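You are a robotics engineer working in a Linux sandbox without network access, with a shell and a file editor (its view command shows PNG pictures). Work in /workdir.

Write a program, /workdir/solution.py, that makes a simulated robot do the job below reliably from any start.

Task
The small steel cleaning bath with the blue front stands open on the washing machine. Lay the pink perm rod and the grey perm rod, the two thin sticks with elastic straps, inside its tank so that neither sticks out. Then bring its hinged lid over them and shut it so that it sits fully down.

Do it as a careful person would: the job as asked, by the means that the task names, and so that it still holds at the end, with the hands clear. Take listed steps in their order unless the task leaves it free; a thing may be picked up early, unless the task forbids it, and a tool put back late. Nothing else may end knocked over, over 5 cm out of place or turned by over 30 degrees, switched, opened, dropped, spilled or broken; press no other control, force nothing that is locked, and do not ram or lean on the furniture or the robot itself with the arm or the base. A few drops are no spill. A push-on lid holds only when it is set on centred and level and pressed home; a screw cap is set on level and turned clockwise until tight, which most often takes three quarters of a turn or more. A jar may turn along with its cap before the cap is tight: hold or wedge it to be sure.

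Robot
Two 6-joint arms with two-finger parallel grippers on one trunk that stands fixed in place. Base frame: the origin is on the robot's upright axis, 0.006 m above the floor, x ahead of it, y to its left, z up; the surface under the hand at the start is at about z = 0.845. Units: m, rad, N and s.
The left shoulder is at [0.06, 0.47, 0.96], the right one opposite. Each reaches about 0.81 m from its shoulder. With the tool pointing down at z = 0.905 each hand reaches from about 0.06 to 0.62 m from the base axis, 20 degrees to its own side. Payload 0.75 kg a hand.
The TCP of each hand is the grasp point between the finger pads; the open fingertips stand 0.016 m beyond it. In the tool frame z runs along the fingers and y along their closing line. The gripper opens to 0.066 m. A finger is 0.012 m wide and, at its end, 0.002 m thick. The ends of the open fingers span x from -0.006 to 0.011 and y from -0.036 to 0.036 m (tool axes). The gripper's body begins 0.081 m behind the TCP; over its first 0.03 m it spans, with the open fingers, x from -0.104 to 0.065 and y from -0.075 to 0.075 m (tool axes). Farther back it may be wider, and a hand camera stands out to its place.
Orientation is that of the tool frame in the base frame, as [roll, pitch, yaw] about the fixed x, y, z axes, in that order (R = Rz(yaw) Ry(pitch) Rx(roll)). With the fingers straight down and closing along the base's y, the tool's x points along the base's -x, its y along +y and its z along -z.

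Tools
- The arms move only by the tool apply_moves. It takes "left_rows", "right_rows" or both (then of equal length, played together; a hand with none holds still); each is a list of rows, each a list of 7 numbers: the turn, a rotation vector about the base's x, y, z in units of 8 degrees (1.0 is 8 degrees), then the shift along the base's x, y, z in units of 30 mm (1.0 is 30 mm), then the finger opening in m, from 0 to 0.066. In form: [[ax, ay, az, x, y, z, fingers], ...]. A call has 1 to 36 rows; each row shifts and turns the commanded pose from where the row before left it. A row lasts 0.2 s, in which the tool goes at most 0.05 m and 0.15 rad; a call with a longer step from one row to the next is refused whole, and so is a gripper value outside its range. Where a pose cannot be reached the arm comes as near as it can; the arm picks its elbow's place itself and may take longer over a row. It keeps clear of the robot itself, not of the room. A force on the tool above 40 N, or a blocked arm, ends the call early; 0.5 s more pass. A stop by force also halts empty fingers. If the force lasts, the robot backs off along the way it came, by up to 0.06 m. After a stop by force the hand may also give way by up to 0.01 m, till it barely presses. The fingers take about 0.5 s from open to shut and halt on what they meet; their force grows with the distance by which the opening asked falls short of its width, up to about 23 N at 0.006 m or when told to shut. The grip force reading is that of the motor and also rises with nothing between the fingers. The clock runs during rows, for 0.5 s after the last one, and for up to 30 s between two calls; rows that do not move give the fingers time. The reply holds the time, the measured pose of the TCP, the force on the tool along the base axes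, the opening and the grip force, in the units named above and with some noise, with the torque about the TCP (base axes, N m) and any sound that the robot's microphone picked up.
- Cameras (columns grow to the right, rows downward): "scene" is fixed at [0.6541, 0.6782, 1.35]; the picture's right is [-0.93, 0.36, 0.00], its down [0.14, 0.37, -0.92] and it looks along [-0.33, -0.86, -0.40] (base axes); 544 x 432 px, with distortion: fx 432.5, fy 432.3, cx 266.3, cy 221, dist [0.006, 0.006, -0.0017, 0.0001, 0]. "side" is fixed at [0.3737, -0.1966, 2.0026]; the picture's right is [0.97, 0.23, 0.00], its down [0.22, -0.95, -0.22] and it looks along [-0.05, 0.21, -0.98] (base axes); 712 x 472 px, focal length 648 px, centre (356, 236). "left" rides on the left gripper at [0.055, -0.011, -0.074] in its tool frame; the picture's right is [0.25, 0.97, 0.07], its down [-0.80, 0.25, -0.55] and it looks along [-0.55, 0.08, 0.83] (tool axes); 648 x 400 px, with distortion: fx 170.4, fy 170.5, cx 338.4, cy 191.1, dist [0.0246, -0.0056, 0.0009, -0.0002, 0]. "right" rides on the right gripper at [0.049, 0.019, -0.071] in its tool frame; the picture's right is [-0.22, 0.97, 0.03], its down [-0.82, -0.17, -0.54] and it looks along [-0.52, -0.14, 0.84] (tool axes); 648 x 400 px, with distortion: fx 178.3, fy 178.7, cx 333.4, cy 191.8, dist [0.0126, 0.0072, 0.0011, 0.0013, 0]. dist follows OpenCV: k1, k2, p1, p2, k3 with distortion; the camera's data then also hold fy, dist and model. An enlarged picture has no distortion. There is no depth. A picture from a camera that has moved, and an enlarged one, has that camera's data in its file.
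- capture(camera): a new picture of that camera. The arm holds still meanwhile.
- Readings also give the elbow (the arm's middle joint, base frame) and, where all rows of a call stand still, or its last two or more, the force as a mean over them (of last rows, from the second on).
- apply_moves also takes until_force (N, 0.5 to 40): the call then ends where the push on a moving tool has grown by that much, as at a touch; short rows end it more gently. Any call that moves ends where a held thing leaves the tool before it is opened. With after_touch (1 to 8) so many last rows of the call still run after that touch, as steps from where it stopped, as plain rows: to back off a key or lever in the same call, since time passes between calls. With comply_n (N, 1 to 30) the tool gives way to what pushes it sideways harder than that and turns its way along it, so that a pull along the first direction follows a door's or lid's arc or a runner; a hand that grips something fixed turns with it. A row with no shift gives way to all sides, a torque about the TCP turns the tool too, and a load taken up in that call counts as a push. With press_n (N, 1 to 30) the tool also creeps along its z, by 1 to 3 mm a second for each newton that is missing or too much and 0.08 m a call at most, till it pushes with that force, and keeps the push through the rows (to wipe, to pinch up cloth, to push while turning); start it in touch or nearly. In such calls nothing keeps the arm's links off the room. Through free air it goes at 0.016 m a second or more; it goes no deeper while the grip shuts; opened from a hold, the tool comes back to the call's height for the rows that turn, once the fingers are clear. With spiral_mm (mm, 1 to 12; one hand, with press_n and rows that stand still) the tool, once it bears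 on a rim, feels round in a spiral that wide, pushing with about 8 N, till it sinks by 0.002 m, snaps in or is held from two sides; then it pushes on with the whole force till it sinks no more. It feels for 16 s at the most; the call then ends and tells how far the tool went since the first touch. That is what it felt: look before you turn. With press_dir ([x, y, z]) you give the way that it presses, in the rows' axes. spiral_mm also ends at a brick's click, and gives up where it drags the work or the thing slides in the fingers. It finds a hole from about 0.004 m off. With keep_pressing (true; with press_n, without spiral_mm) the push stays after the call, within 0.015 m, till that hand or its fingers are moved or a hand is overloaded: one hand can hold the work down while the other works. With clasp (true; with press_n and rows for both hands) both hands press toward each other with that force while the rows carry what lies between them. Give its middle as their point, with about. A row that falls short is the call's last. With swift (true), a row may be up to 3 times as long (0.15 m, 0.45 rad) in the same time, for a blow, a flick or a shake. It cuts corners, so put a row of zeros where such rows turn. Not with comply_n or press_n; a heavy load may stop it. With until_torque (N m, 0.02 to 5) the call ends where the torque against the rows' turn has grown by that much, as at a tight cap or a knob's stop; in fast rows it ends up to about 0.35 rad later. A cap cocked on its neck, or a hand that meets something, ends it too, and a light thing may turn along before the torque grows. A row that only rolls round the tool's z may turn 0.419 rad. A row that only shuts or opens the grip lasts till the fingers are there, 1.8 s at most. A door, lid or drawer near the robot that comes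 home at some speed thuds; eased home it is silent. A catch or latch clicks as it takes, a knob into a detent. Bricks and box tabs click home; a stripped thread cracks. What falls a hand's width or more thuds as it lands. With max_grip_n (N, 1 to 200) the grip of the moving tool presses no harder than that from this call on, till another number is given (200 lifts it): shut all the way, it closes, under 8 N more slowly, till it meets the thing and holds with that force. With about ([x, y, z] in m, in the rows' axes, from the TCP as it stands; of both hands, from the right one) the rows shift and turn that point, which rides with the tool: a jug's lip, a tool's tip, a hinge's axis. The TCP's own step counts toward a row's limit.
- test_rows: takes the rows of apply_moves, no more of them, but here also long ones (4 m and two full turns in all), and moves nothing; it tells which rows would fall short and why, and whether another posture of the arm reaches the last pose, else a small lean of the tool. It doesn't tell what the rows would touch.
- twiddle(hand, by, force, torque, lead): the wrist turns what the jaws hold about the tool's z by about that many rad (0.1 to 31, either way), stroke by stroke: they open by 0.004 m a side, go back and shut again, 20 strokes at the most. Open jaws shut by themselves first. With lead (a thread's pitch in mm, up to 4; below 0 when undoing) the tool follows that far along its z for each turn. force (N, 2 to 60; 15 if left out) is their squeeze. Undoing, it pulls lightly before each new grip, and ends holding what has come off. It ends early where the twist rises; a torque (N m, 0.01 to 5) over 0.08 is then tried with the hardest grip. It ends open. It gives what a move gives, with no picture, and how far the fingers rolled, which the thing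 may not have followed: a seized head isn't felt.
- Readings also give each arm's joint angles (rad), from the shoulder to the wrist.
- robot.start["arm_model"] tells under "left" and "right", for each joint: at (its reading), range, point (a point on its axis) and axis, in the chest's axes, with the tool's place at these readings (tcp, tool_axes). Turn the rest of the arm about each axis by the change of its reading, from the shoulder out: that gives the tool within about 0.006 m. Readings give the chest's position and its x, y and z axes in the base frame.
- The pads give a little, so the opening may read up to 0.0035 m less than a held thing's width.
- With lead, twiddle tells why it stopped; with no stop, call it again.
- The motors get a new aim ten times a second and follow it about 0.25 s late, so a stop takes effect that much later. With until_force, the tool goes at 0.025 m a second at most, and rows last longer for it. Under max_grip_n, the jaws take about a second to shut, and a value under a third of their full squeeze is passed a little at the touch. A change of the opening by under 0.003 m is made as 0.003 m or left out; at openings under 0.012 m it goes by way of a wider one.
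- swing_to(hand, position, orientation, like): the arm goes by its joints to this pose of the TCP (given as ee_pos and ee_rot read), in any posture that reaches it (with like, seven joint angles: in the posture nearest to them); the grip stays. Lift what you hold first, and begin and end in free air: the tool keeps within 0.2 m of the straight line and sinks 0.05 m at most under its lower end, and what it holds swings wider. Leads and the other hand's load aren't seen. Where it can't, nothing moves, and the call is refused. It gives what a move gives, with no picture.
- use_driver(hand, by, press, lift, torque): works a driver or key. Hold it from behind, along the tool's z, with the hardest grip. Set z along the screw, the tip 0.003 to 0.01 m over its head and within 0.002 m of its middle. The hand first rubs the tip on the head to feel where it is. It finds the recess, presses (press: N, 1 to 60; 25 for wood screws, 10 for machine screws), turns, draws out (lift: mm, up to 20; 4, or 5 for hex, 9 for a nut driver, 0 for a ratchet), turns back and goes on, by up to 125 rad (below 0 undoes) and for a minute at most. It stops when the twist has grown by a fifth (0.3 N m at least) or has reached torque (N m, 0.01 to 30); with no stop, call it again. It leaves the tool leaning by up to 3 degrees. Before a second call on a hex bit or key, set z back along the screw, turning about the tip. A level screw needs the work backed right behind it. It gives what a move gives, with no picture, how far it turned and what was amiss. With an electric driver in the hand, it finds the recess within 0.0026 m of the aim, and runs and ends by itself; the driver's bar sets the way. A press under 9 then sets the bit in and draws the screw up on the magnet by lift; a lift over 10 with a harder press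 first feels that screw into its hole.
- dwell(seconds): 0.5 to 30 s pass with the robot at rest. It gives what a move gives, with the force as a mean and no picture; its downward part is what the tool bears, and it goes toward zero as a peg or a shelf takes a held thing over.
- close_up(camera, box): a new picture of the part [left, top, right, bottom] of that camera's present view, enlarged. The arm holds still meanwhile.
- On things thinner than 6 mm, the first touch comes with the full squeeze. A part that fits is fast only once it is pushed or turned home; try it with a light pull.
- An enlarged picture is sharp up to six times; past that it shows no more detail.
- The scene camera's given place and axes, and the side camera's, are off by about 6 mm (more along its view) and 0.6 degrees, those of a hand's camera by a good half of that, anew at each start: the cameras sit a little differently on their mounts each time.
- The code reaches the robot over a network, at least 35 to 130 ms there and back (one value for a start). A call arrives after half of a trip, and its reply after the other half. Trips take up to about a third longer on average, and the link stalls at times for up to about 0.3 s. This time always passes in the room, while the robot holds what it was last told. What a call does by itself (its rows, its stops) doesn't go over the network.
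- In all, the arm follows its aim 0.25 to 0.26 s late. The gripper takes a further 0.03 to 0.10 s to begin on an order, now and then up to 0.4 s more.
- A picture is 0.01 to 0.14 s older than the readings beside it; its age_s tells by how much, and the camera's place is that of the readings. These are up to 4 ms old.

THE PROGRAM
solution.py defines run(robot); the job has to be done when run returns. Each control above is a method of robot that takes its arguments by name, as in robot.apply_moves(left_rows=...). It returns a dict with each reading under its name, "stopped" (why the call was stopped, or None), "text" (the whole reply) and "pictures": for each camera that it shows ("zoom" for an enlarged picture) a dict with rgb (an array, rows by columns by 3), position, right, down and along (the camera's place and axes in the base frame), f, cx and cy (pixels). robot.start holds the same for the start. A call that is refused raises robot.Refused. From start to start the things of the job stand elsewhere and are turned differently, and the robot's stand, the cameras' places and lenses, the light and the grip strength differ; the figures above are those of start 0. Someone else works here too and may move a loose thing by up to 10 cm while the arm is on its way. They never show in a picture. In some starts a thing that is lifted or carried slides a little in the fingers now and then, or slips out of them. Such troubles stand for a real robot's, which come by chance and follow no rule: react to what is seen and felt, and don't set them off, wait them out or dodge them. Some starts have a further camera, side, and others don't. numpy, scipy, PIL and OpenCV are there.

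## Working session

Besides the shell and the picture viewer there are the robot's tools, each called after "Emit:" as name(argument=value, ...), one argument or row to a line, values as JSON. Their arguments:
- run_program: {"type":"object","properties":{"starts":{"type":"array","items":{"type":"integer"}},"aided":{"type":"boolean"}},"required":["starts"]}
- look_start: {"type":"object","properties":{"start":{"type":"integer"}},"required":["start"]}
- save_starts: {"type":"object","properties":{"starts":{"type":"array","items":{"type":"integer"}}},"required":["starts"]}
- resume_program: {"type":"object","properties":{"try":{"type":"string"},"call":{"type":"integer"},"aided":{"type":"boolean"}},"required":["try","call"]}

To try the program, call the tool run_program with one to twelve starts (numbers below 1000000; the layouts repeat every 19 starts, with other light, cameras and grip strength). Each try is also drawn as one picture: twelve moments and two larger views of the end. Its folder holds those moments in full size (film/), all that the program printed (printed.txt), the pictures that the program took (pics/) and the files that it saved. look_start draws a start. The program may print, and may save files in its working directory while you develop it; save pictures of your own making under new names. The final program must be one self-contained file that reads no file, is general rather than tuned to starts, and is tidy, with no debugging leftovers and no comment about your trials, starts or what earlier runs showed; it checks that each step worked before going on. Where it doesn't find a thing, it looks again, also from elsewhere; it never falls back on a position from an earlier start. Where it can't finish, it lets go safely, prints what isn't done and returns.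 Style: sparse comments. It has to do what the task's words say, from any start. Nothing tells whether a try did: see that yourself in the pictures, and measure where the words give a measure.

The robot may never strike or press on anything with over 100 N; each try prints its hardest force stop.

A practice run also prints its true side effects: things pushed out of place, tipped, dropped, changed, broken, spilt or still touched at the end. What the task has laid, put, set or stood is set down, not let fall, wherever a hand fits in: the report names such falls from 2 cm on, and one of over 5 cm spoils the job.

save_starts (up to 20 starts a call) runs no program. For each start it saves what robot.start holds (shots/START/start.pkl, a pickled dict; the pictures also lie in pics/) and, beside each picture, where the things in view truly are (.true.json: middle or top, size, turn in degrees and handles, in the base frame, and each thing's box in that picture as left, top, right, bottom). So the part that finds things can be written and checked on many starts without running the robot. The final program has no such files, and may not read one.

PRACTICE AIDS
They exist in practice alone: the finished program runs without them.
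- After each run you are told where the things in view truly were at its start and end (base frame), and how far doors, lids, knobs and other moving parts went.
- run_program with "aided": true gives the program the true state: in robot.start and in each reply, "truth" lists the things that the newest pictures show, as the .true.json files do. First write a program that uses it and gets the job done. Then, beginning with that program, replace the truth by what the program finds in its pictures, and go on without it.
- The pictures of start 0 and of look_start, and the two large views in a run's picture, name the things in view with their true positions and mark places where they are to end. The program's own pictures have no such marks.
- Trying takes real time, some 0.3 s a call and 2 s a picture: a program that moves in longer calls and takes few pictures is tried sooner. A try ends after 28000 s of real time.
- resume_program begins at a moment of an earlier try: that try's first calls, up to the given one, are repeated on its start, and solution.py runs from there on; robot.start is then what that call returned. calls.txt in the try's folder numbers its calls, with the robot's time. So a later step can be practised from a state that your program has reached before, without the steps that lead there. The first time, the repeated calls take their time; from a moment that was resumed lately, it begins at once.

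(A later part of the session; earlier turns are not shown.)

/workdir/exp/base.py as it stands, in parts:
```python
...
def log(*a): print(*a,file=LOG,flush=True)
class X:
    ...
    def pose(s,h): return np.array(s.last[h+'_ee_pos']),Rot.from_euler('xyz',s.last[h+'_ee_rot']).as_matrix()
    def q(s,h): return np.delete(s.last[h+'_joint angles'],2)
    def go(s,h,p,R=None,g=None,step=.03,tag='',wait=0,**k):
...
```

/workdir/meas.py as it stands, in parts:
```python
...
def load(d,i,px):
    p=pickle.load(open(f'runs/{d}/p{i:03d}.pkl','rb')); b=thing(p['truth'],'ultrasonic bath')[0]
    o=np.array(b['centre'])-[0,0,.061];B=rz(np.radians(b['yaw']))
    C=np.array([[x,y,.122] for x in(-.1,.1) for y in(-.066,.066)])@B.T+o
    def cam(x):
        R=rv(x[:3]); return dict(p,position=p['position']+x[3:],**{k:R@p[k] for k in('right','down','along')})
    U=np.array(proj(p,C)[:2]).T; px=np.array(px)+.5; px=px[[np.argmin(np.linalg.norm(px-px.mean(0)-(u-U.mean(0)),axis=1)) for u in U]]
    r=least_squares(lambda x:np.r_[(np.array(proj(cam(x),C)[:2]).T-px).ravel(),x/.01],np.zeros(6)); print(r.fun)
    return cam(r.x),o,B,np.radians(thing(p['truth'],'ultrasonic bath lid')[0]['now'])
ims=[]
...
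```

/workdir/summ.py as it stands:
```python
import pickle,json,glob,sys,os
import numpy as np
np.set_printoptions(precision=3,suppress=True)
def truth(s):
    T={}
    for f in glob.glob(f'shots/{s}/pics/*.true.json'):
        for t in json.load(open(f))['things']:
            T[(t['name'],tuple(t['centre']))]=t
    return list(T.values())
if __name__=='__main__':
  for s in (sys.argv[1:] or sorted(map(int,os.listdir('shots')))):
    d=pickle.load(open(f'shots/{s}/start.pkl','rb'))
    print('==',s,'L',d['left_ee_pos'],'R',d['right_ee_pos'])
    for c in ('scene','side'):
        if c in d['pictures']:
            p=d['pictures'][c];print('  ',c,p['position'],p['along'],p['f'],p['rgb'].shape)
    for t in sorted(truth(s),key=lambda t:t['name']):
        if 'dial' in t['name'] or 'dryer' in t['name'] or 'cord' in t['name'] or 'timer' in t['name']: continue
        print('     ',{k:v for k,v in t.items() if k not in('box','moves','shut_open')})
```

```bash
cd /workdir; mkdir -p src; cat > src/1_robot.py <<'E'
"""Lay both perm rods in the cleaning bath and shut its lid."""
import copy
import itertools
from dataclasses import dataclass, replace

import cv2
import numpy as np
from scipy.spatial import cKDTree
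from scipy.spatial.transform import Rotation

X, Y, Z = np.eye(3)
WIDE_OPEN = 0.066
TIP = np.array([0.003, 0.0, 0.016])  # middle of the fingertips, tool frame
SURFACE = 0.85  # rough height of the work top
WORK_AREA = ((0.2, 0.9), (-0.5, 0.5))


class Setback(Exception):
    """A step did not work out."""


# ---------------------------------------------------------------- geometry

def turn(vector):
    vector = np.asarray(vector, float)
    return Rotation.from_rotvec(vector.reshape(-1, 3)).as_matrix().reshape(vector.shape + (3,))


def about(axis, angle):
    return turn(np.multiply.outer(angle, axis))


def turn_vector(matrix):
    return Rotation.from_matrix(matrix).as_rotvec()


def inverse(matrix):
    return np.swapaxes(matrix, -1, -2)


def norm(vector):
    return np.sqrt(np.einsum("...i,...i", vector, vector))


def unit(vector):
    return vector / np.maximum(norm(vector), 1e-9)[..., None]


def vec(*parts):
    return np.stack(np.broadcast_arrays(*parts), -1).astype(float)


def grid(*axes):
    return np.stack(np.meshgrid(*axes, indexing="ij"), -1).reshape(-1, len(axes))


def wrap(angle, period=2 * np.pi):
    return (angle + period / 2) % period - period / 2


def box_distance(points, centre, half):
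    beyond = np.abs(points - centre) - half
    return norm(np.maximum(beyond, 0)) + np.minimum(beyond.max(-1), 0)


def peaks(places, scores, spacing, count):
    """Indices of the best scores whose places lie at least spacing apart."""
    scores, found = np.array(scores, float), []
    while len(found) < count and np.isfinite(scores).any():
        found.append(int(scores.argmax()))
        scores[(np.abs(places - places[found[-1]]) < spacing).all(1)] = -np.inf
    return found


# ---------------------------------------------------------------- the robot's shape and joints

def loft(*sections, spacing=0.014):
    """Points on a solid given by rectangular sections (z, x from, x to, y from, y to)."""
    points = []
    for first, second in itertools.pairwise(sections):
        for z, x0, x1, y0, y1 in np.linspace(first, second, 2 + int(abs(first[0] - second[0]) / spacing)):
            layer = grid(np.linspace(x0, x1, 2 + int((x1 - x0) / spacing)),
                         np.linspace(y0, y1, 2 + int((y1 - y0) / spacing)), [z])
            points.append(layer[np.isin(layer[:, 0], (x0, x1)) | np.isin(layer[:, 1], (y0, y1))])
    return np.unique(np.vstack(points).round(4), axis=0)


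FINGER = loft((0.016, -0.004, 0.010, 0, 0.002), (-0.020, -0.019, 0.020, 0.002, 0.017),
              (-0.048, -0.029, 0.031, 0.005, 0.026), (-0.076, -0.021, 0.021, 0.006, 0.026))
PALM = [loft((-0.075, -0.021, 0.021, -0.076, 0.076), (-0.100, -0.024, 0.024, -0.076, 0.076)),
        loft((-0.068, 0.042, 0.066, -0.032, 0.032), (-0.094, 0.042, 0.070, -0.032, 0.032)),
        loft((-0.096, -0.106, -0.095, -0.025, 0.025), (-0.118, -0.117, -0.035, -0.025, 0.025),
             (-0.140, -0.080, -0.035, -0.025, 0.025), spacing=0.02),
        loft((-0.100, -0.036, 0.034, -0.033, 0.033), (-0.220, -0.033, 0.033, -0.033, 0.033), spacing=0.03)]


def hand_parts(gap):
    finger = FINGER + Y * gap / 2
    return [finger, finger * [1, -1, 1], *PALM]


class Kinematics:
    """Closed-form kinematics of one arm; joint vectors leave out the fixed third joint."""

    def __init__(self, model, chest):
        points, angles = np.array(model["point"]), model["at"]
        self.sense = np.sign(model["axis"][0][2])
        self.shoulder = points[1] + chest
        self.upper = norm(points[3] - points[1])
        self.fore = norm(points[5] - points[3])
        self.hand = norm(np.array(model["tcp"]) - points[5])
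        self.kink = angles[3] - np.arccos(unit(points[3] - points[1]) @ unit(points[5] - points[3]))
        self.low, self.high = np.delete(model["range"], 2, 0).T

    def forward(self, joints):
        """TCP, tool axes and elbow."""
        q = np.moveaxis(joints, -1, 0)
        pan = about(Z, self.sense * q[0])
        elbow = self.shoulder + self.upper * (pan @ about(Y, q[1] + self.kink))[..., 2]
        fore = pan @ about(Y, q[1] + q[2])
        axes = fore @ about(Z, self.sense * q[3]) @ about(Y, q[4]) @ about(Z, self.sense * q[5])
        return elbow + self.fore * fore[..., 2] + self.hand * axes[..., 2], axes, elbow

    def solve(self, place, axes):
        """Joints for a pose; a pose out of reach gives a straight elbow."""
        wrist = place - self.hand * axes[..., 2] - self.shoulder
        pan = np.arctan2(wrist[..., 1], wrist[..., 0])
        cosine = (norm(wrist) ** 2 - self.upper ** 2 - self.fore ** 2) / (2 * self.upper * self.fore)
        bend = np.arccos(np.clip(cosine, -1, 1))
        lift = (np.arctan2(norm(wrist[..., :2]), wrist[..., 2])
                - np.arctan2(self.fore * np.sin(bend), self.upper + self.fore * np.cos(bend)))
        rest = inverse(about(Z, pan) @ about(Y, lift + bend)) @ axes
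        return vec(self.sense * pan, lift - self.kink, bend + self.kink,
                   self.sense * np.arctan2(rest[..., 1, 2], rest[..., 0, 2]),
                   np.arccos(np.clip(rest[..., 2, 2], -1, 1)),
                   self.sense * np.arctan2(rest[..., 2, 1], -rest[..., 2, 0]))

    def strain(self, joints):
        """0 for an easy posture, growing near joint ends and singularities, infinite at them."""
        room = np.minimum(joints - self.low, self.high - joints).min(-1) - 0.05
        room = np.minimum.reduce([room, joints[..., 2] - self.kink - 0.45, joints[..., 4] - 0.3,
                                  1.9 - np.abs(joints[..., 3])])
        return np.where(room > 0, np.maximum(1 - room / 0.35, 0) ** 2, np.inf)

    def links(self, joints):
        """Points along the middle of the upper arm and the forearm."""
        place, axes, elbow = self.forward(joints)
        return (np.linspace(self.shoulder, elbow, 5, axis=-2),
                np.linspace(elbow, place - self.hand * axes[..., 2], 10, axis=-2))


E
cat > src/2_bath.py <<'E'
# ---------------------------------------------------------------- pictures

EDGE_BINS = 12
FIXED_SLACK = np.array([0.012] * 3 + [0.008] * 3)  # doubt in a camera's turn and place
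HAND_SLACK = np.array([0.06] * 3 + [0.007] * 3)


class View:
    """A picture without distortion, with a correction (turn, shift) of its camera's given pose."""

    def __init__(self, name, picture, robot_parts=()):
        self.name = name
        self.on_hand = name in ("left", "right")
        self.slack = HAND_SLACK if self.on_hand else FIXED_SLACK
        self.focal = np.array([picture["f"], picture.get("fy", picture["f"])])
        self.middle = np.array([picture["cx"], picture["cy"]]) - 0.5
        self.given_origin = self.origin = np.array(picture["position"], float)
        self.given_axes = self.axes = np.column_stack([picture[key] for key in ("right", "down", "along")])
        self.fix = np.zeros(6)
        rgb = np.ascontiguousarray(picture["rgb"], np.uint8)
        if picture.get("dist") is not None:
            lens = np.vstack([np.column_stack([np.diag(self.focal), self.middle]), Z])
            maps = cv2.initUndistortRectifyMap(lens, np.array(picture["dist"], float), None, lens,
                                               rgb.shape[1::-1], cv2.CV_32FC1)
            rgb = cv2.remap(rgb, *maps, cv2.INTER_CUBIC, borderMode=cv2.BORDER_REPLICATE)
        self.size = np.array(rgb.shape[1::-1])
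        self.tone = np.log(cv2.GaussianBlur(rgb.astype(np.float32), (0, 0), 0.7) + 12)
        self.free = self._uncovered(robot_parts)
        self.edge_distance = self._edge_distance()

    def _uncovered(self, robot_parts):
        covered = np.zeros(self.tone.shape[:2], np.uint8)
        for part in robot_parts:
            ahead = part[self.depth(part) > 0.004]
            if len(ahead) > 2:
                cv2.fillConvexPoly(covered, cv2.convexHull(self.project(ahead).astype(np.int32)), 1)
        dark = self.tone.max(-1) < np.percentile(self.tone, 95) - 0.6
        margin = int(0.06 * self.focal[0]) if self.on_hand else 2
        return ~(dark & (cv2.dilate(covered, np.ones((2 * margin + 1,) * 2, np.uint8)) > 0))

    def _edge_distance(self):
        """For each direction, the distance in pixels to the nearest edge that runs that way."""
        slopes = np.stack([cv2.Scharr(self.tone, -1, *order) / 32 for order in ((1, 0), (0, 1))], -1)
        grey, blue = slopes.mean(2), 0.4 * (slopes[:, :, 2] - slopes[:, :, 0])
        self.slope = np.where((norm(blue) > norm(grey) + 0.01)[..., None], blue, grey)
        self.slope *= cv2.erode(self.free.astype(np.uint8), np.ones((5, 5), np.uint8))[..., None]
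        self.faint = max(0.01, 3 * np.percentile(norm(grey), 40))
        scaled = (self.slope * 100 / self.faint).astype(np.int16)
        edges = cv2.Canny(scaled[..., 0].copy(), scaled[..., 1].copy(), 100, 200, L2gradient=True) > 0
        heading = np.arctan2(self.slope[..., 0], -self.slope[..., 1])
        step = np.pi / EDGE_BINS
        blank = [~edges | (np.abs(wrap(heading - k * step, np.pi)) > step) for k in range(EDGE_BINS)]
        return np.stack([cv2.distanceTransform(b.astype(np.uint8), cv2.DIST_L2, 5) for b in blank]).clip(0, 999)

    def fixed(self, fix):
        view = copy.copy(self)
        view.fix = np.array(fix, float)
        view.axes, view.origin = turn(view.fix[:3]) @ self.given_axes, self.given_origin + view.fix[3:]
        return view

    def depth(self, points):
        return (points - self.origin) @ self.axes[:, 2]

    def scale(self, point):
        """Pixels per metre."""
        return self.focal[0] / max(self.depth(point), 0.6 * norm(point - self.origin))

    def project(self, points):
        local = (points - self.origin) @ self.axes
        return np.clip(local[..., :2] / np.maximum(local[..., 2:], 1e-4) * self.focal + self.middle, -2e4, 2e4)

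    def pick(self, image, pixels):
        index = np.clip(np.rint(pixels), 0, self.size - 1).astype(int)
        return image[index[..., 1], index[..., 0]]

    def blend(self, image, pixels):
        flat = pixels.reshape(-1, 2)
        padded = np.resize(flat, (len(flat) // 1024 + 1, 1024, 2)).astype(np.float32)
        values = cv2.remap(image, padded, None, cv2.INTER_LINEAR, borderMode=cv2.BORDER_REPLICATE)
        return values.reshape(-1, *image.shape[2:])[:len(flat)].reshape(pixels.shape[:-1] + image.shape[2:])

    def shows(self, pixels):
        return ((pixels > 1) & (pixels < self.size - 2)).all(-1) & self.pick(self.free, pixels)

    def edge_reward(self, tolerance):
        """Nearness to an edge of each direction, less what chance would give thereabouts."""
        near = np.exp(-0.5 * (self.edge_distance / np.float32(tolerance)) ** 2)
        return np.stack([layer - cv2.blur(layer, (int(20 * tolerance) | 1,) * 2) for layer in near])


# ---------------------------------------------------------------- the bath

HALF_LENGTH, HALF_WIDTH, RIM, TANK_FLOOR = 0.1, 0.066, 0.121, 0.062
HINGE = np.array([0, HALF_WIDTH, 0.128])
LID_DEPTH = 0.136


def outline(*paths, spacing=0.012):
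    """Evenly spread points on polylines and the short strokes they stand for."""
    points, strokes = [], []
    for path in paths:
        for start, end in itertools.pairwise(np.array(path, float)):
            count = max(1, round(norm(end - start) / spacing))
            points += [start + (end - start) * (k + 0.5) / count for k in range(count)]
            strokes += [(end - start) / count] * count
    return np.array(points), np.array(strokes)


def ring(corners, z):
    """A level closed polyline, mirrored from its first quarter."""
    half = [*corners, *[(-x, y) for x, y in reversed(corners)]]
    return [(x, y, z) for x, y in [*half, *[(-x, -y) for x, y in half], half[0]]]


BODY_EDGES = outline(
    *[ring([(HALF_LENGTH, HALF_WIDTH)], z) for z in (0.008, 0.060, RIM)],
    ring([(0.0915, 0.0575)], RIM),
    ring([(0.0885, 0.035), (0.080, 0.048), (0.059, 0.0535)], RIM),
    *[[(x, y, 0.008), (x, y, RIM)] for x, y, _ in ring([(HALF_LENGTH, HALF_WIDTH)], 0)[:4]],
    [(x, -HALF_WIDTH, 0.057 + z) for x, z, _ in ring([(0.093, 0.042)], 0)])
LID_EDGES = outline(
    [(x, y - 0.07, z) for x, y, z in ring([(0.101, 0.0665)], -0.002)],
    *[[(-x, -0.107, 0.002), (-x, -0.107, z - 0.006), (0.006 - x, -0.107, z),
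       (x - 0.006, -0.107, z), (x, -0.107, z - 0.006), (x, -0.107, 0.002)]
      for x, z in ((0.0225, 0.019), (0.0295, 0.026))])


@dataclass(frozen=True)
class Bath:
    """Own frame: origin under the middle, y toward the hinge. The lid's frame is the same when shut."""
    x: float
    y: float
    z: float
    yaw: float
    lid: float

    @property
    def numbers(self):
        return np.array([self.x, self.y, self.z, self.yaw, self.lid])

    @property
    def foot(self):
        return self.numbers[:3]

    @property
    def top(self):
        return self.foot + RIM * Z

    @property
    def axes(self):
        return about(Z, self.yaw)

    def to_base(self, points):
        return self.foot + np.asarray(points) @ self.axes.T

    def to_own(self, points):
        return (points - self.foot) @ self.axes

    def own_edges(self):
        swing = about(X, -self.lid).T
        return (np.vstack([BODY_EDGES[0], HINGE + LID_EDGES[0] @ swing]),
                np.vstack([BODY_EDGES[1], LID_EDGES[1] @ swing]))

    def hides_own(self, points, eye, margin=-0.002):
        """Whether the body or the lid lies between the eye and points, all in the bath's frame."""
        def crosses(start, end, centre, half):
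            ends = [(np.add(centre, side * np.array(half)) - start) / (end - start + 1e-12) for side in (-1, 1)]
            enter, leave = np.minimum(*ends).max(-1), np.maximum(*ends).min(-1)
            return (enter < leave) & (leave > 0) & (enter < 1)

        swing = about(X, -self.lid)
        return (crosses(points, eye, Z * RIM / 2, np.add((HALF_LENGTH, HALF_WIDTH, RIM / 2), margin))
                | crosses((points - HINGE) @ swing, (eye - HINGE) @ swing, (0, -0.07, -0.002),
                          np.add((0.101, 0.0665, 0.0022), margin)))

    def hides(self, points, eye, margin):
        return self.hides_own(self.to_own(points), self.to_own(eye), margin)

    def edges_in(self, view):
        """Pixels of the edge points, their strokes in pixels and which of them can be seen."""
        points, strokes = self.own_edges()
        pixels = view.project(self.to_base(points))
        seen = view.shows(pixels) & ~self.hides_own(points, self.to_own(view.origin))
        return pixels, 10 * (view.project(self.to_base(points + strokes / 10)) - pixels), seen

    def body_distance(self, points):
        own = self.to_own(points)
        outside_tank = box_distance(own[..., :2], 0, (0.058, 0.024)) - 0.025
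        wall = np.maximum(box_distance(own[..., :2], 0, (HALF_LENGTH, HALF_WIDTH)), -outside_tank)
        above = own[..., 2] - RIM
        body = np.hypot(np.maximum(wall, 0), np.maximum(above, 0)) + np.minimum(np.maximum(wall, above), 0)
        return np.minimum(body, norm(own - (0.05, -0.073, 0.055)) - 0.024)

    def lid_distance(self, points):
        own = (self.to_own(points) - HINGE) @ about(X, -self.lid)
        return np.minimum(box_distance(own, (0, -0.07, -0.002), (0.102, 0.068, 0.003)),
                          box_distance(own, (0, -0.107, 0.013), (0.03, 0.005, 0.014)))


LIKELY_BATH = Bath(0.45, 0.0, SURFACE, 0.0, np.radians(96))
BATH_DOUBT = np.array([1.0, 1.0, 0.008, 1e3, 0.15])


def direction_bins(strokes):
    return np.rint(np.arctan2(strokes[..., 1], strokes[..., 0]) * EDGE_BINS / np.pi).astype(int) % EDGE_BINS


def edge_match(bath, view, part=slice(None)):
    """The share of the bath's visible edges found in the picture, and their visible length in metres."""
    pixels, strokes, seen = (values[part] for values in bath.edges_in(view))
    scale = view.scale(bath.top)
    column, row = np.rint(pixels[seen]).astype(int).T
    miss = view.edge_distance[direction_bins(strokes[seen]), row, column]
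    lengths = np.minimum(norm(strokes[seen]) / scale, 0.014)
    found = lengths @ np.exp(-0.5 * (miss / max(1.2, 0.0015 * scale)) ** 2)
    return found / (lengths.sum() + 0.05), lengths.sum()


def nearest_edges(bath, view, reach):
    """For each edge point the picture's edge next to it: its pixel, its normal and a weight."""
    pixels, strokes, seen = bath.edges_in(view)
    scale = view.scale(bath.top)
    along = unit(strokes)
    normals = along[:, ::-1] * [-1, 1]
    spread = max(1.2, reach * scale)
    steps = np.linspace(-2 * spread, 2 * spread, 2 * int(max(8, 2 * spread)) + 1)
    slopes = view.blend(view.slope, pixels[:, None] + steps[:, None] * normals[:, None])
    strength = np.maximum(np.abs((slopes * normals[:, None]).sum(-1))
                          - 2 * np.abs((slopes * along[:, None]).sum(-1)), 0)
    crest = (strength >= np.roll(strength, 1, 1)) & (strength >= np.roll(strength, -1, 1))
    merit = crest * strength ** 2 / (strength ** 2 + (1.5 * view.faint) ** 2) * np.exp(-0.5 * (steps / spread) ** 2)
    weights = seen * merit.max(1) * np.minimum(norm(strokes) / scale / 0.012, 1)
    noise = max(1.5, 0.002 * scale)
    return pixels + steps[merit.argmax(1), None] * normals, normals * np.sqrt(weights)[:, None] / noise


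def fit_bath(bath, views, prior=LIKELY_BATH, doubt=BATH_DOUBT, reaches=(8, 6, 5, 4, 3, 2, 2, 1.5)):
    """Adjust the bath and the cameras' corrections together till the edges agree."""
    def unpack(state):
        return Bath(*state[:5]), [view.fixed(fix) for view, fix in zip(views, state[5:].reshape(-1, 6))]

    def misfit(state, targets):
        trial, cameras = unpack(state)
        points = trial.to_base(trial.own_edges()[0])
        return np.concatenate([((view.project(points) - pixels) * normals).sum(-1)
                               for view, (pixels, normals) in zip(cameras, targets)]
                              + [(state[:5] - prior.numbers) / doubt]
                              + [view.fix / view.slack for view in cameras])

    state = np.concatenate([bath.numbers] + [view.fix for view in views])
    for millimetres in reaches:
        trial, cameras = unpack(state)
        targets = [nearest_edges(trial, view, millimetres / 1000) for view in cameras]
        now = misfit(state, targets)
        slopes = np.column_stack([(misfit(state + 1e-5 * step, targets) - now) / 1e-5
                                  for step in np.eye(len(state))])
        state = state - np.linalg.lstsq(slopes, now, rcond=None)[0]
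    return unpack(state)


def search_bath(view, count=8):
    """Likely poses of the open bath from one picture."""
    cell = 0.048
    yaws = np.radians(np.arange(-180, 180, 5))
    spins = about(Z, yaws)
    points, strokes = (values[::2] for values in LIKELY_BATH.own_edges())
    turned, turned_ends = points @ inverse(spins), (points + strokes) @ inverse(spins)
    reward = view.edge_reward(max(1.3, 0.004 * view.scale(LIKELY_BATH.top))).ravel()
    shifts = grid(*[np.arange(0.003 - cell / 2, cell / 2, 0.006)] * 2, [0])
    width, height = view.size
    poses, scores = [], []
    for foot in grid(np.arange(0.25, 0.8, cell), np.arange(-0.36, 0.37, cell), [SURFACE]):
        top = foot + RIM * Z
        pixels = view.project(foot + turned)
        lines = view.project(foot + turned_ends) - pixels
        seen = view.shows(pixels) & ~LIKELY_BATH.hides_own(points, ((view.origin - foot) @ spins)[:, None])
        weights = seen * np.minimum(norm(lines) / view.scale(top), 0.014)
        index = direction_bins(lines) * width * height + np.rint(pixels).astype(int) @ [1, width]
        offsets = np.rint(view.project(top + shifts) - view.project(top)).astype(int) @ [1, width]
        total = np.einsum("yp,yps->ys", weights, reward.take(index[..., None] + offsets, mode="clip"))
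        poses.append(np.column_stack([foot + shifts[total.argmax(1)], yaws]))
        scores.append(total.max(1) / np.sqrt(weights.sum(1) + 0.3))
    poses = np.vstack(poses)
    return [Bath(*poses[k], LIKELY_BATH.lid)
            for k in peaks(poses, np.concatenate(scores), (0.025, 0.025, 1, 0.2), count)]


def register(bath, view, doubt, sweep=0.15):
    """Find how a hand's camera is really turned from the bath in its picture."""
    points, _ = bath.own_edges()
    _, strokes, _ = bath.edges_in(view)
    seen = ~bath.hides_own(points, bath.to_own(view.origin))
    rays = bath.to_base(points[seen]) - view.origin
    ahead = unit(bath.top - view.origin)
    across = unit(np.cross(ahead, view.axes[:, 1]))
    swings = np.linspace(-sweep, sweep, 27)
    trials = grid(swings, swings, np.linspace(-0.7 * sweep, 0.7 * sweep, 7))
    turns = turn(trials @ [across, np.cross(ahead, across), ahead])
    pixels = view.project(view.origin + rays @ turns)
    column, row = np.moveaxis(np.clip(np.rint(pixels), 0, view.size - 1).astype(int), -1, 0)
    scale = view.scale(bath.top)
    reward = view.edge_reward(max(1.3, 0.004 * scale))[direction_bins(strokes[seen]), row, column]
    scores = (reward * view.shows(pixels)) @ np.minimum(norm(strokes[seen]) / scale, 0.014)
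    fits = []
    for k in peaks(trials, scores, sweep * np.array([0.12, 0.12, 0.3]), 8):
        trial = view.fixed([*turn_vector(turns[k] @ turn(view.fix[:3])), *view.fix[3:]])
        found, (camera,) = fit_bath(bath, [trial], bath, doubt)
        fits.append((found, camera))
    return max(fits, key=lambda fit: evidence(fit[0], [fit[1]]))


def evidence(bath, views):
    """Matched edge length beyond chance, less a price for unlikely camera corrections."""
    total = 0.0
    for view in views:
        share, length = edge_match(bath, view)
        total += (share - 0.4) * length - 0.004 * norm(view.fix / view.slack) ** 2
    return total


E
cat > t_bath.py <<'E'
import time,sys
exec(open('src/1_robot.py').read()+open('src/2_bath.py').read())
from summ import *
def parts(d):
    P=[]
    for h in('left','right'):
        k=Kinematics(d['arm_model'][h],d['chest position']); q=np.delete(d[h+'_joint angles'],2); p,R,e=k.forward(q)
        P+=[p+a@R.T for a in hand_parts(.066)]+[(l[:,None]+.03*grid(*[[-1,1]]*3)).reshape(-1,3) for l in k.links(q)]
    return P
def tb(T):
    b=[t for t in T if t['name']=='ultrasonic bath'][0]; l=[t for t in T if t['name']=='ultrasonic bath lid'][0]
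    return Bath(*b['centre'][:2],b['centre'][2]-.0612,np.radians(b['yaw']),np.radians(l['now']))
def one(s):
    d=pickle.load(open(f'shots/{s}/start.pkl','rb')); B=tb(truth(s)); out=f'{s}'
    for c in('scene','side'):
        t=time.time(); v=View(c,d['pictures'][c],parts(d)); C=search_bath(v); t1=time.time()-t
        F=[fit_bath(b,[v]) for b in C]; E=[evidence(*f) for f in F]; k=np.argmax(E); b=F[k][0]
        ok=[abs(wrap(f[0].yaw-B.yaw))<.2 and norm(f[0].foot-B.foot)<.1 for f in F]
        wrong=max([e for e,o in zip(E,ok) if not o]+[-1])
        out+=f" | {c} {'ok' if ok[k] else 'BAD'} k{k} {np.round((b.foot-B.foot)*1e3).astype(int)} {np.degrees(wrap(b.yaw-B.yaw)):.1f} {np.degrees(b.lid-B.lid):.1f} m{edge_match(b,F[k][1][0])[0]:.2f} e{E[k]:.2f}/{wrong:.2f}"
    return out+f' {t1:.1f} {time.time()-t:.1f}s'
if __name__=='__main__':
    from multiprocessing import Pool
    for o in Pool(2).imap(one,sys.argv[1:] or sorted(map(int,os.listdir('shots')))): print(o)
E
export OMP_NUM_THREADS=1 OPENBLAS_NUM_THREADS=1; python3 t_bath.py > o.txt; head -19 o.txt; echo; grep BAD o.txt
```

```text
0 | scene ok k0 [ 9 -8  1] 0.8 1.0 m0.69 e0.82/0.51 | side ok k0 [-2  5 -2] 0.1 0.4 m0.78 e1.34/0.52 1.7 1.9s
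1 | scene ok k0 [-6 15  4] 0.2 0.2 m0.68 e0.65/0.36 | side ok k0 [-1 -4 -3] 0.0 0.4 m0.73 e0.78/0.40 1.8 1.9s
2 | scene ok k0 [  4 -22   4] -0.1 1.3 m0.73 e0.83/0.34 | side ok k0 [-3  1  2] -0.5 -1.2 m0.70 e0.76/0.32 1.8 1.9s
3 | scene ok k0 [-13 -18 -12] 0.7 1.8 m0.68 e0.98/0.56 | side ok k0 [-4 -1 -2] 0.2 0.1 m0.63 e0.63/0.23 1.7 1.8s
4 | scene ok k0 [ 8 25 -1] -0.7 0.5 m0.64 e0.56/0.42 | side ok k0 [-6  2  3] -0.7 -2.2 m0.68 e0.71/0.60 1.7 1.9s
5 | scene ok k0 [ 3 12 -3] 0.3 1.0 m0.72 e0.89/0.42 | side ok k0 [ 2 -6  4] -0.4 0.7 m0.69 e0.82/0.59 1.7 1.9s
6 | scene ok k0 [10 -5 -7] -3.0 -21.7 m0.57 e0.29/0.19 | side ok k0 [ 3  3 -7] -0.8 -2.7 m0.76 e1.18/0.42 1.7 1.8s
7 | scene ok k0 [13  3  3] -0.3 0.6 m0.63 e0.55/0.24 | side ok k0 [0 3 2] -0.7 0.6 m0.74 e1.15/0.72 1.7 1.8s
8 | scene ok k0 [-13   6   9] -2.3 -0.7 m0.60 e0.45/0.33 | side BAD k1 [ 9 16 -4] -180.0 -3.7 m0.68 e0.95/0.95 1.8 1.9s
9 | scene ok k0 [  9 -20  -7] 0.4 -0.6 m0.70 e0.71/0.39 | side ok k0 [ 15  -1 -14] -0.2 -2.1 m0.75 e1.19/0.54 1.7 1.8s
10 | scene ok k0 [-11  24   3] -0.9 -5.4 m0.72 e1.08/0.23 | side ok k0 [  6 -28  -6] 0.0 2.6 m0.76 e1.17/0.44 1.7 1.8s
11 | scene ok k0 [ 11 -19  -2] 0.4 -9.8 m0.67 e0.82/0.08 | side ok k0 [ 1 -4 -4] 0.1 -1.9 m0.75 e1.15/0.73 1.8 1.9s
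12 | scene ok k6 [-15 -10   1] 10.0 10.6 m0.61 e0.51/0.47 | side ok k0 [ 3  0 -1] 0.7 0.4 m0.77 e0.89/0.54 1.7 1.8s
13 | scene ok k0 [ -3  18 -12] 1.2 -8.8 m0.74 e1.12/0.46 | side ok k0 [ -3   0 -16] 2.5 -1.4 m0.64 e0.66/0.63 1.7 1.8s
14 | scene ok k0 [ 3  5 -1] 0.1 -0.4 m0.71 e0.82/0.26 | side BAD k0 [ -9  10 -11] -179.7 -4.4 m0.65 e0.83/0.83 1.6 1.7s
15 | scene ok k0 [  3 -12   2] 0.1 -0.5 m0.73 e0.77/0.29 | side ok k1 [-11  -1   3] -0.3 -0.7 m0.70 e0.81/0.33 1.7 1.8s
16 | scene ok k0 [-22  -6   5] 2.0 4.0 m0.40 e-0.00/-0.08 | side ok k0 [ 4 -4  4] 0.1 0.2 m0.73 e0.82/0.26 1.7 1.8s
18 | scene ok k0 [ 5  3 -6] -0.4 1.0 m0.75 e0.86/0.36 | side ok k0 [ 3 10 -4] -0.1 -0.4 m0.78 e1.35/0.56 1.7 1.8s
19 | scene ok k0 [  2 -12   2] 0.9 0.5 m0.78 e0.95/0.40 | side ok k0 [-9  7  7] 0.2 -3.0 m0.74 e0.71/0.70 1.8 1.9s

8 | scene ok k0 [-13   6   9] -2.3 -0.7 m0.60 e0.45/0.33 | side BAD k1 [ 9 16 -4] -180.0 -3.7 m0.68 e0.95/0.95 1.8 1.9s
14 | scene ok k0 [ 3  5 -1] 0.1 -0.4 m0.71 e0.82/0.26 | side BAD k0 [ -9  10 -11] -179.7 -4.4 m0.65 e0.83/0.83 1.6 1.7s
23 | scene ok k0 [ 1 12 -2] -0.6 0.4 m0.71 e0.80/0.20 | side BAD k0 [ 11   1 -11] 179.7 -3.8 m0.70 e0.88/0.88 1.6 1.7s
25 | scene ok k0 [ 44 -33  -8] -0.5 0.8 m0.64 e0.62/0.35 | side BAD k1 [ 42 -44 -20] 179.7 -2.0 m0.65 e0.67/0.67 1.8 1.9s
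33 | scene ok k0 [ 8  1 -2] -0.6 -1.0 m0.61 e0.42/-0.06 | side BAD k1 [ -7  38 -20] 179.4 2.0 m0.71 e1.05/1.05 1.9 2.0s
```

```bash
cd /workdir; cat > src/4_move.py <<'E'
# ---------------------------------------------------------------- moving and looking

TURN_UNIT, SHIFT_UNIT, MAX_ROWS = np.radians(8), 0.03, 36
SIGHT = unit(np.array([-0.05, 0, 1]))  # where a hand's camera sees past the fingers, tool frame


class Arm:
    """One arm. Poses are (TCP, tool axes) as the motors read them, unless called true."""

    def __init__(self, rig, name):
        self.rig, self.name = rig, name
        start = rig.robot.start
        self.model = Kinematics(start["arm_model"][name], start["chest position"])
        self.aim = self.pose
        self.grip = min(self.gap, WIDE_OPEN)
        self.lens = (start["pictures"][name]["position"] - self.aim[0]) @ self.aim[1]

    def _reading(self, key):
        return np.array(self.rig.readings[f"{self.name}_{key}"], float)

    @property
    def pose(self):
        return self._reading("ee_pos"), Rotation.from_euler("xyz", self._reading("ee_rot")).as_matrix()

    @property
    def joints(self):
        return np.delete(self._reading("joint angles"), 2)

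    @property
    def gap(self):
        return float(self._reading("finger_gap"))

    def parts(self):
        place, axes = self.pose
        corners = grid(*[(-0.03, 0.03)] * 3)
        return ([place + part @ axes.T for part in hand_parts(self.gap)]
                + [(link[:, None] + corners).reshape(-1, 3) for link in self.model.links(self.joints)])

    def play(self, poses, pace=0.03):
        """Go through poses at up to pace metres a row; False if the move was stopped."""
        rows = []
        for place, axes in poses:
            shift, spin = place - self.aim[0], turn_vector(axes @ self.aim[1].T)
            count = int(max(norm(shift) / pace, norm(spin) / min(0.14, 5 * pace))) + 1
            rows += [[*(spin / count / TURN_UNIT).tolist(), *(shift / count / SHIFT_UNIT).tolist(), self.grip]] * count
            self.aim = place, axes
        for first in range(0, len(rows), MAX_ROWS):
            reply = self.rig.robot.apply_moves(**{f"{self.name}_rows": rows[first:first + MAX_ROWS]})
            self.rig.readings.update(reply)
            if reply["stopped"]:
                print(reply["stopped"])
                self.aim = self.pose
                return False
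        return True

    def follow(self, postures, pace=0.03):
        """Go through joint postures on straight lines in joint space."""
        poses = []
        for start, end in itertools.pairwise([self.model.solve(*self.aim), *postures]):
            count = 2 + int(np.abs((end - start) * [2, 2, 2, 1, 1, 1]).max() / 0.22)
            poses += zip(*self.model.forward(np.linspace(start, end, count)[1:])[:2])
        return self.play(poses, pace)

    def set_grip(self, opening):
        self.grip = float(np.clip(opening, 0, WIDE_OPEN))
        self.play([self.aim] * 4)


class Rig:
    """The robot with its newest readings."""

    def __init__(self, robot):
        self.robot = robot
        self.readings = dict(robot.start)
        self.arms = {name: Arm(self, name) for name in ("left", "right")}
        self.fixed_cameras = [name for name in ("scene", "side") if name in robot.start["pictures"]]

    def view(self, name, picture):
        return View(name, picture, [part for arm in self.arms.values() for part in arm.parts()])

    def capture(self, name):
        return self.view(name, self.robot.capture(camera=name)["pictures"][name])

    def close_up(self, wide, point, radius):
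        """An enlarged picture round a point of the wide view; None if it lies outside."""
        pixel = wide.project(point)
        if not ((pixel > 0) & (pixel < wide.size)).all():
            return None
        half = wide.size * np.clip(radius * wide.scale(point) / wide.size[1], 1 / 12, 0.48)
        pixel = np.clip(pixel, half, wide.size - half)
        box = np.rint([*(pixel - half), *(pixel + half)]).astype(int).tolist()
        return self.view(wide.name, self.robot.close_up(camera=wide.name, box=box)["pictures"]["zoom"]).fixed(wide.fix)


E
cat > exp/rec.py <<'E'

import pickle as _pk
class Rec:
    def __init__(s,r,drop=()):
        s.r=r; s.Refused=r.Refused; s.n=0; s.start=dict(r.start); s.start['pictures']={k:v for k,v in r.start['pictures'].items() if k not in drop}
        s.f=open('rec.pkl','wb'); _pk.dump(('start',{},s.start),s.f); s.truth=r.start.get('truth')
    def __getattr__(s,n):
        def f(**k):
            o=getattr(s.r,n)(**k); s.n+=1; _pk.dump((n,k,o),s.f); s.f.flush(); s.truth=o.get('truth',s.truth)
            return o
        return f
E
cat > exp/e3.py <<'E'
def run(robot):
    robot=Rec(robot); rig=Rig(robot); T=robot.truth; f=open('log.txt','w')
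    b=[t for t in T if t['name']=='ultrasonic bath'][0]; l=[t for t in T if t['name']=='ultrasonic bath lid'][0]
    B=Bath(*b['centre'][:2],b['centre'][2]-.0612,np.radians(b['yaw']),np.radians(l['now']))
    out=[]
    for name,arm in rig.arms.items():
        m=arm.model; d=B.top-m.shoulder; pan=np.arctan2(d[1],d[0]); home=np.array([m.sense*pan,-.25,1,0,1.8,0])
        arm.follow([home])
        for az,tilt,dist,roll in((0,.75,.48,0),(0,.75,.48,1.5),(0,.75,.48,-1.5),(0,.8,.33,-1.5),(0,.8,.33,0),(.6,.8,.33,0),(-.6,.8,.33,0),(0,.55,.30,0),(0,.55,.30,2.6),(0,.75,.48,0)):
            R=about(Z,pan+az)@about(Y,np.pi-tilt)@about(Z,roll); p=B.top-R@(SIGHT*dist+arm.lens); q=m.solve(p,R)
            if not np.isfinite(m.strain(q)): continue
            P=p+np.vstack(hand_parts(.066))@R.T
            if B.lid_distance(P).min()<.02: continue
            arm.follow([q]); arm.play([arm.aim]*2)
            pm,Rm=arm.pose; s=robot.start; R0=Rotation.from_euler('xyz',s[name+'_ee_rot']).as_matrix(); pic=dict(s['pictures'][name])
            for k in('right','down','along'): pic[k]=Rm@R0.T@pic[k]
            pic['position']=pm+Rm@arm.lens
            v=rig.close_up(View(name,pic),B.top,.2)
            b2,v=register(B,v,np.array([1e-4]*4+[.02]))
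            out.append((name,arm.joints,arm.pose,arm.lens,v.fix,edge_match(b2,v),m))
            tip=pm+Rm@TIP; dt=v.origin+turn(v.fix[:3])@(tip-v.given_origin)-tip
            print(name,np.round(arm.joints,2),'m%.2f %.2f'%edge_match(b2,v),'rot base',np.round(np.degrees(v.fix[:3]),1),'tool',np.round(np.degrees(v.fix[:3]@Rm),1),'cam',np.round(v.fix[3:]*1e3),'tip',np.round(dt*1e3),'tool',np.round(dt@Rm*1e3),file=f,flush=True)
        arm.follow([home*[0,1,1,1,1,1]])
    _pk.dump([o[:-1] for o in out],open('out.pkl','wb'))
E
cat src/1_robot.py src/2_bath.py src/4_move.py exp/rec.py exp/e3.py > solution.py
python3 -c "
from t_bath import *
L=[]
for s in os.listdir('shots'):
    d=pickle.load(open(f'shots/{s}/start.pkl','rb'))
    for h in('left','right'):
        R=Rotation.from_euler('xyz',d[h+'_ee_rot']).as_matrix();p=d['pictures'][h]
        L.append([*((p['position']-d[h+'_ee_pos'])@R),*(p['along']@R),*(p['right']@R),p['f']])
L=np.array(L);print(L.min(0));print(L.max(0))
k=Kinematics(d['arm_model'][h],d['chest position']);print(vars(k))
"
```

```text
[  0.043  -0.021  -0.075  -0.646  -0.207   0.746  -0.351   0.933  -0.118
 141.3  ]
[  0.058   0.02   -0.068  -0.499   0.23    0.851   0.36    0.99    0.103
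 295.2  ]
{'sense': np.float64(1.0), 'shoulder': array([ 0.06, -0.47,  0.96]), 'upper': np.float64(0.30580987557631295), 'fore': np.float64(0.30000589994198446), 'hand': np.float64(0.19980723210134313), 'kink': np.float64(0.1962642611498897), 'low': array([-3.054, -1.815,  0.035, -3.054, -1.833, -3.054]), 'high': array([3.054, 1.222, 3.107, 3.054, 2.199, 3.054])}
```

Emit:
run_program(
  starts=[1,12],
  aided=true,
)

```text
start 1: the program ran to its end; ended at 119 s after 64 calls; force stops 0; side effects: none; picture: runs/007_start1/film.png
truly, at the start (base frame, m): perm rod middle [0.479, -0.167, 0.854], turned 180.0 degrees; ultrasonic bath middle [0.385, 0.02, 0.908], turned -83.0 degrees; perm rod middle [0.532, 0.329, 0.854], turned -101.0 degrees; ultrasonic bath lid middle [0.454, 0.029, 1.044], turned to 94.4 degrees (shut 0.0, open 100.0); ultrasonic bath timer middle [0.316, -0.039, 0.901], turned to 0.0 degrees (shut 0.0, open 240.0); tumble dryer program dial middle [0.233, -0.541, 0.773], turned to -0.0 degrees (shut 0.0, open 315.0); tumble dryer water tank middle [0.314, -0.357, 0.765], slid to 0.0 (shut 0.0, open 0.2); washer program dial middle [0.247, 0.099, 0.773], turned to -0.0 degrees (shut 0.0, open 315.0)
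truly, at the end (base frame, m): perm rod middle [0.479, -0.167, 0.854], turned 180.0 degrees; ultrasonic bath middle [0.385, 0.02, 0.908], turned -83.0 degrees; perm rod middle [0.532, 0.329, 0.854], turned -101.0 degrees; ultrasonic bath lid middle [0.454, 0.029, 1.044], turned to 94.4 degrees (shut 0.0, open 100.0)
truly, parts that move: ultrasonic bath lid turns from 0 (shut) to 100 (open) degrees: 94.4 at the start, 94.4 to 94.4 on the way, 94.4 at the end; ultrasonic bath timer turns from 0 (shut) to 240 (open) degrees: 0 at the start, 0 to 0 on the way, 0 at the end; tumble dryer program dial turns from 0 (shut) to 315 (open) degrees: -0 at the start, -0 to -0 on the way, -0 at the end; tumble dryer water tank slides from 0 (shut) to 200 (open) mm: 0 at the start, 0 to 0 on the way, 0 at the end; washer program dial turns from 0 (shut) to 315 (open) degrees: -0 at the start, -0 to -0 on the way, -0 at the end; washer soap drawer slides from 0 (shut) to 200 (open) mm: 0 at the start, 0 to 0 on the way, 0 at the end; washer power button slides from 0 (shut) to 2 (open) mm: -0 at the start, -0 to -0 on the way, -0 at the end; washer start button slides from 0 (shut) to 2 (open) mm: -0 at the start, -0 to -0 on the way, -0 at the end

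start 12: the program ran to its end; ended at 109 s after 61 calls; force stops 0; side effects: none; picture: runs/007_start12/film.png
truly, at the start (base frame, m): perm rod middle [0.385, -0.159, 0.855], turned -75.0 degrees; ultrasonic bath middle [0.39, 0.093, 0.909], turned -96.0 degrees; perm rod middle [0.521, 0.227, 0.855], turned -128.0 degrees; ultrasonic bath lid middle [0.458, 0.086, 1.046], turned to 93.1 degrees (shut 0.0, open 100.0); ultrasonic bath timer middle [0.31, 0.05, 0.903], turned to 0.0 degrees (shut 0.0, open 240.0); tumble dryer water tank middle [0.322, -0.391, 0.767], slid to 0.0 (shut 0.0, open 0.2); tumble dryer program dial middle [0.229, -0.569, 0.775], turned to -0.0 degrees (shut 0.0, open 315.0); washer program dial middle [0.288, 0.069, 0.775], turned to -0.0 degrees (shut 0.0, open 315.0); washer soap drawer middle [0.391, 0.243, 0.768], slid to 0.0 (shut 0.0, open 0.2)
truly, at the end (base frame, m): perm rod middle [0.385, -0.159, 0.855], turned -75.0 degrees; ultrasonic bath middle [0.39, 0.093, 0.909], turned -96.0 degrees; perm rod middle [0.521, 0.227, 0.855], turned -128.0 degrees; ultrasonic bath lid middle [0.458, 0.086, 1.046], turned to 93.1 degrees (shut 0.0, open 100.0)
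truly, parts that move: ultrasonic bath lid turns from 0 (shut) to 100 (open) degrees: 93.1 at the start, 93.1 to 93.1 on the way, 93.1 at the end; ultrasonic bath timer turns from 0 (shut) to 240 (open) degrees: 0 at the start, 0 to 0 on the way, 0 at the end; tumble dryer water tank slides from 0 (shut) to 200 (open) mm: 0 at the start, 0 to 0 on the way, 0 at the end; tumble dryer program dial turns from 0 (shut) to 315 (open) degrees: -0 at the start, -0 to -0 on the way, -0 at the end; washer program dial turns from 0 (shut) to 315 (open) degrees: -0 at the start, -0 to -0 on the way, -0 at the end; washer soap drawer slides from 0 (shut) to 200 (open) mm: 0 at the start, 0 to 0 on the way, 0 at the end; washer power button slides from 0 (shut) to 2 (open) mm: -0 at the start, -0 to -0 on the way, -0 at the end; washer start button slides from 0 (shut) to 2 (open) mm: -0 at the start, -0 to -0 on the way, -0 at the end
```

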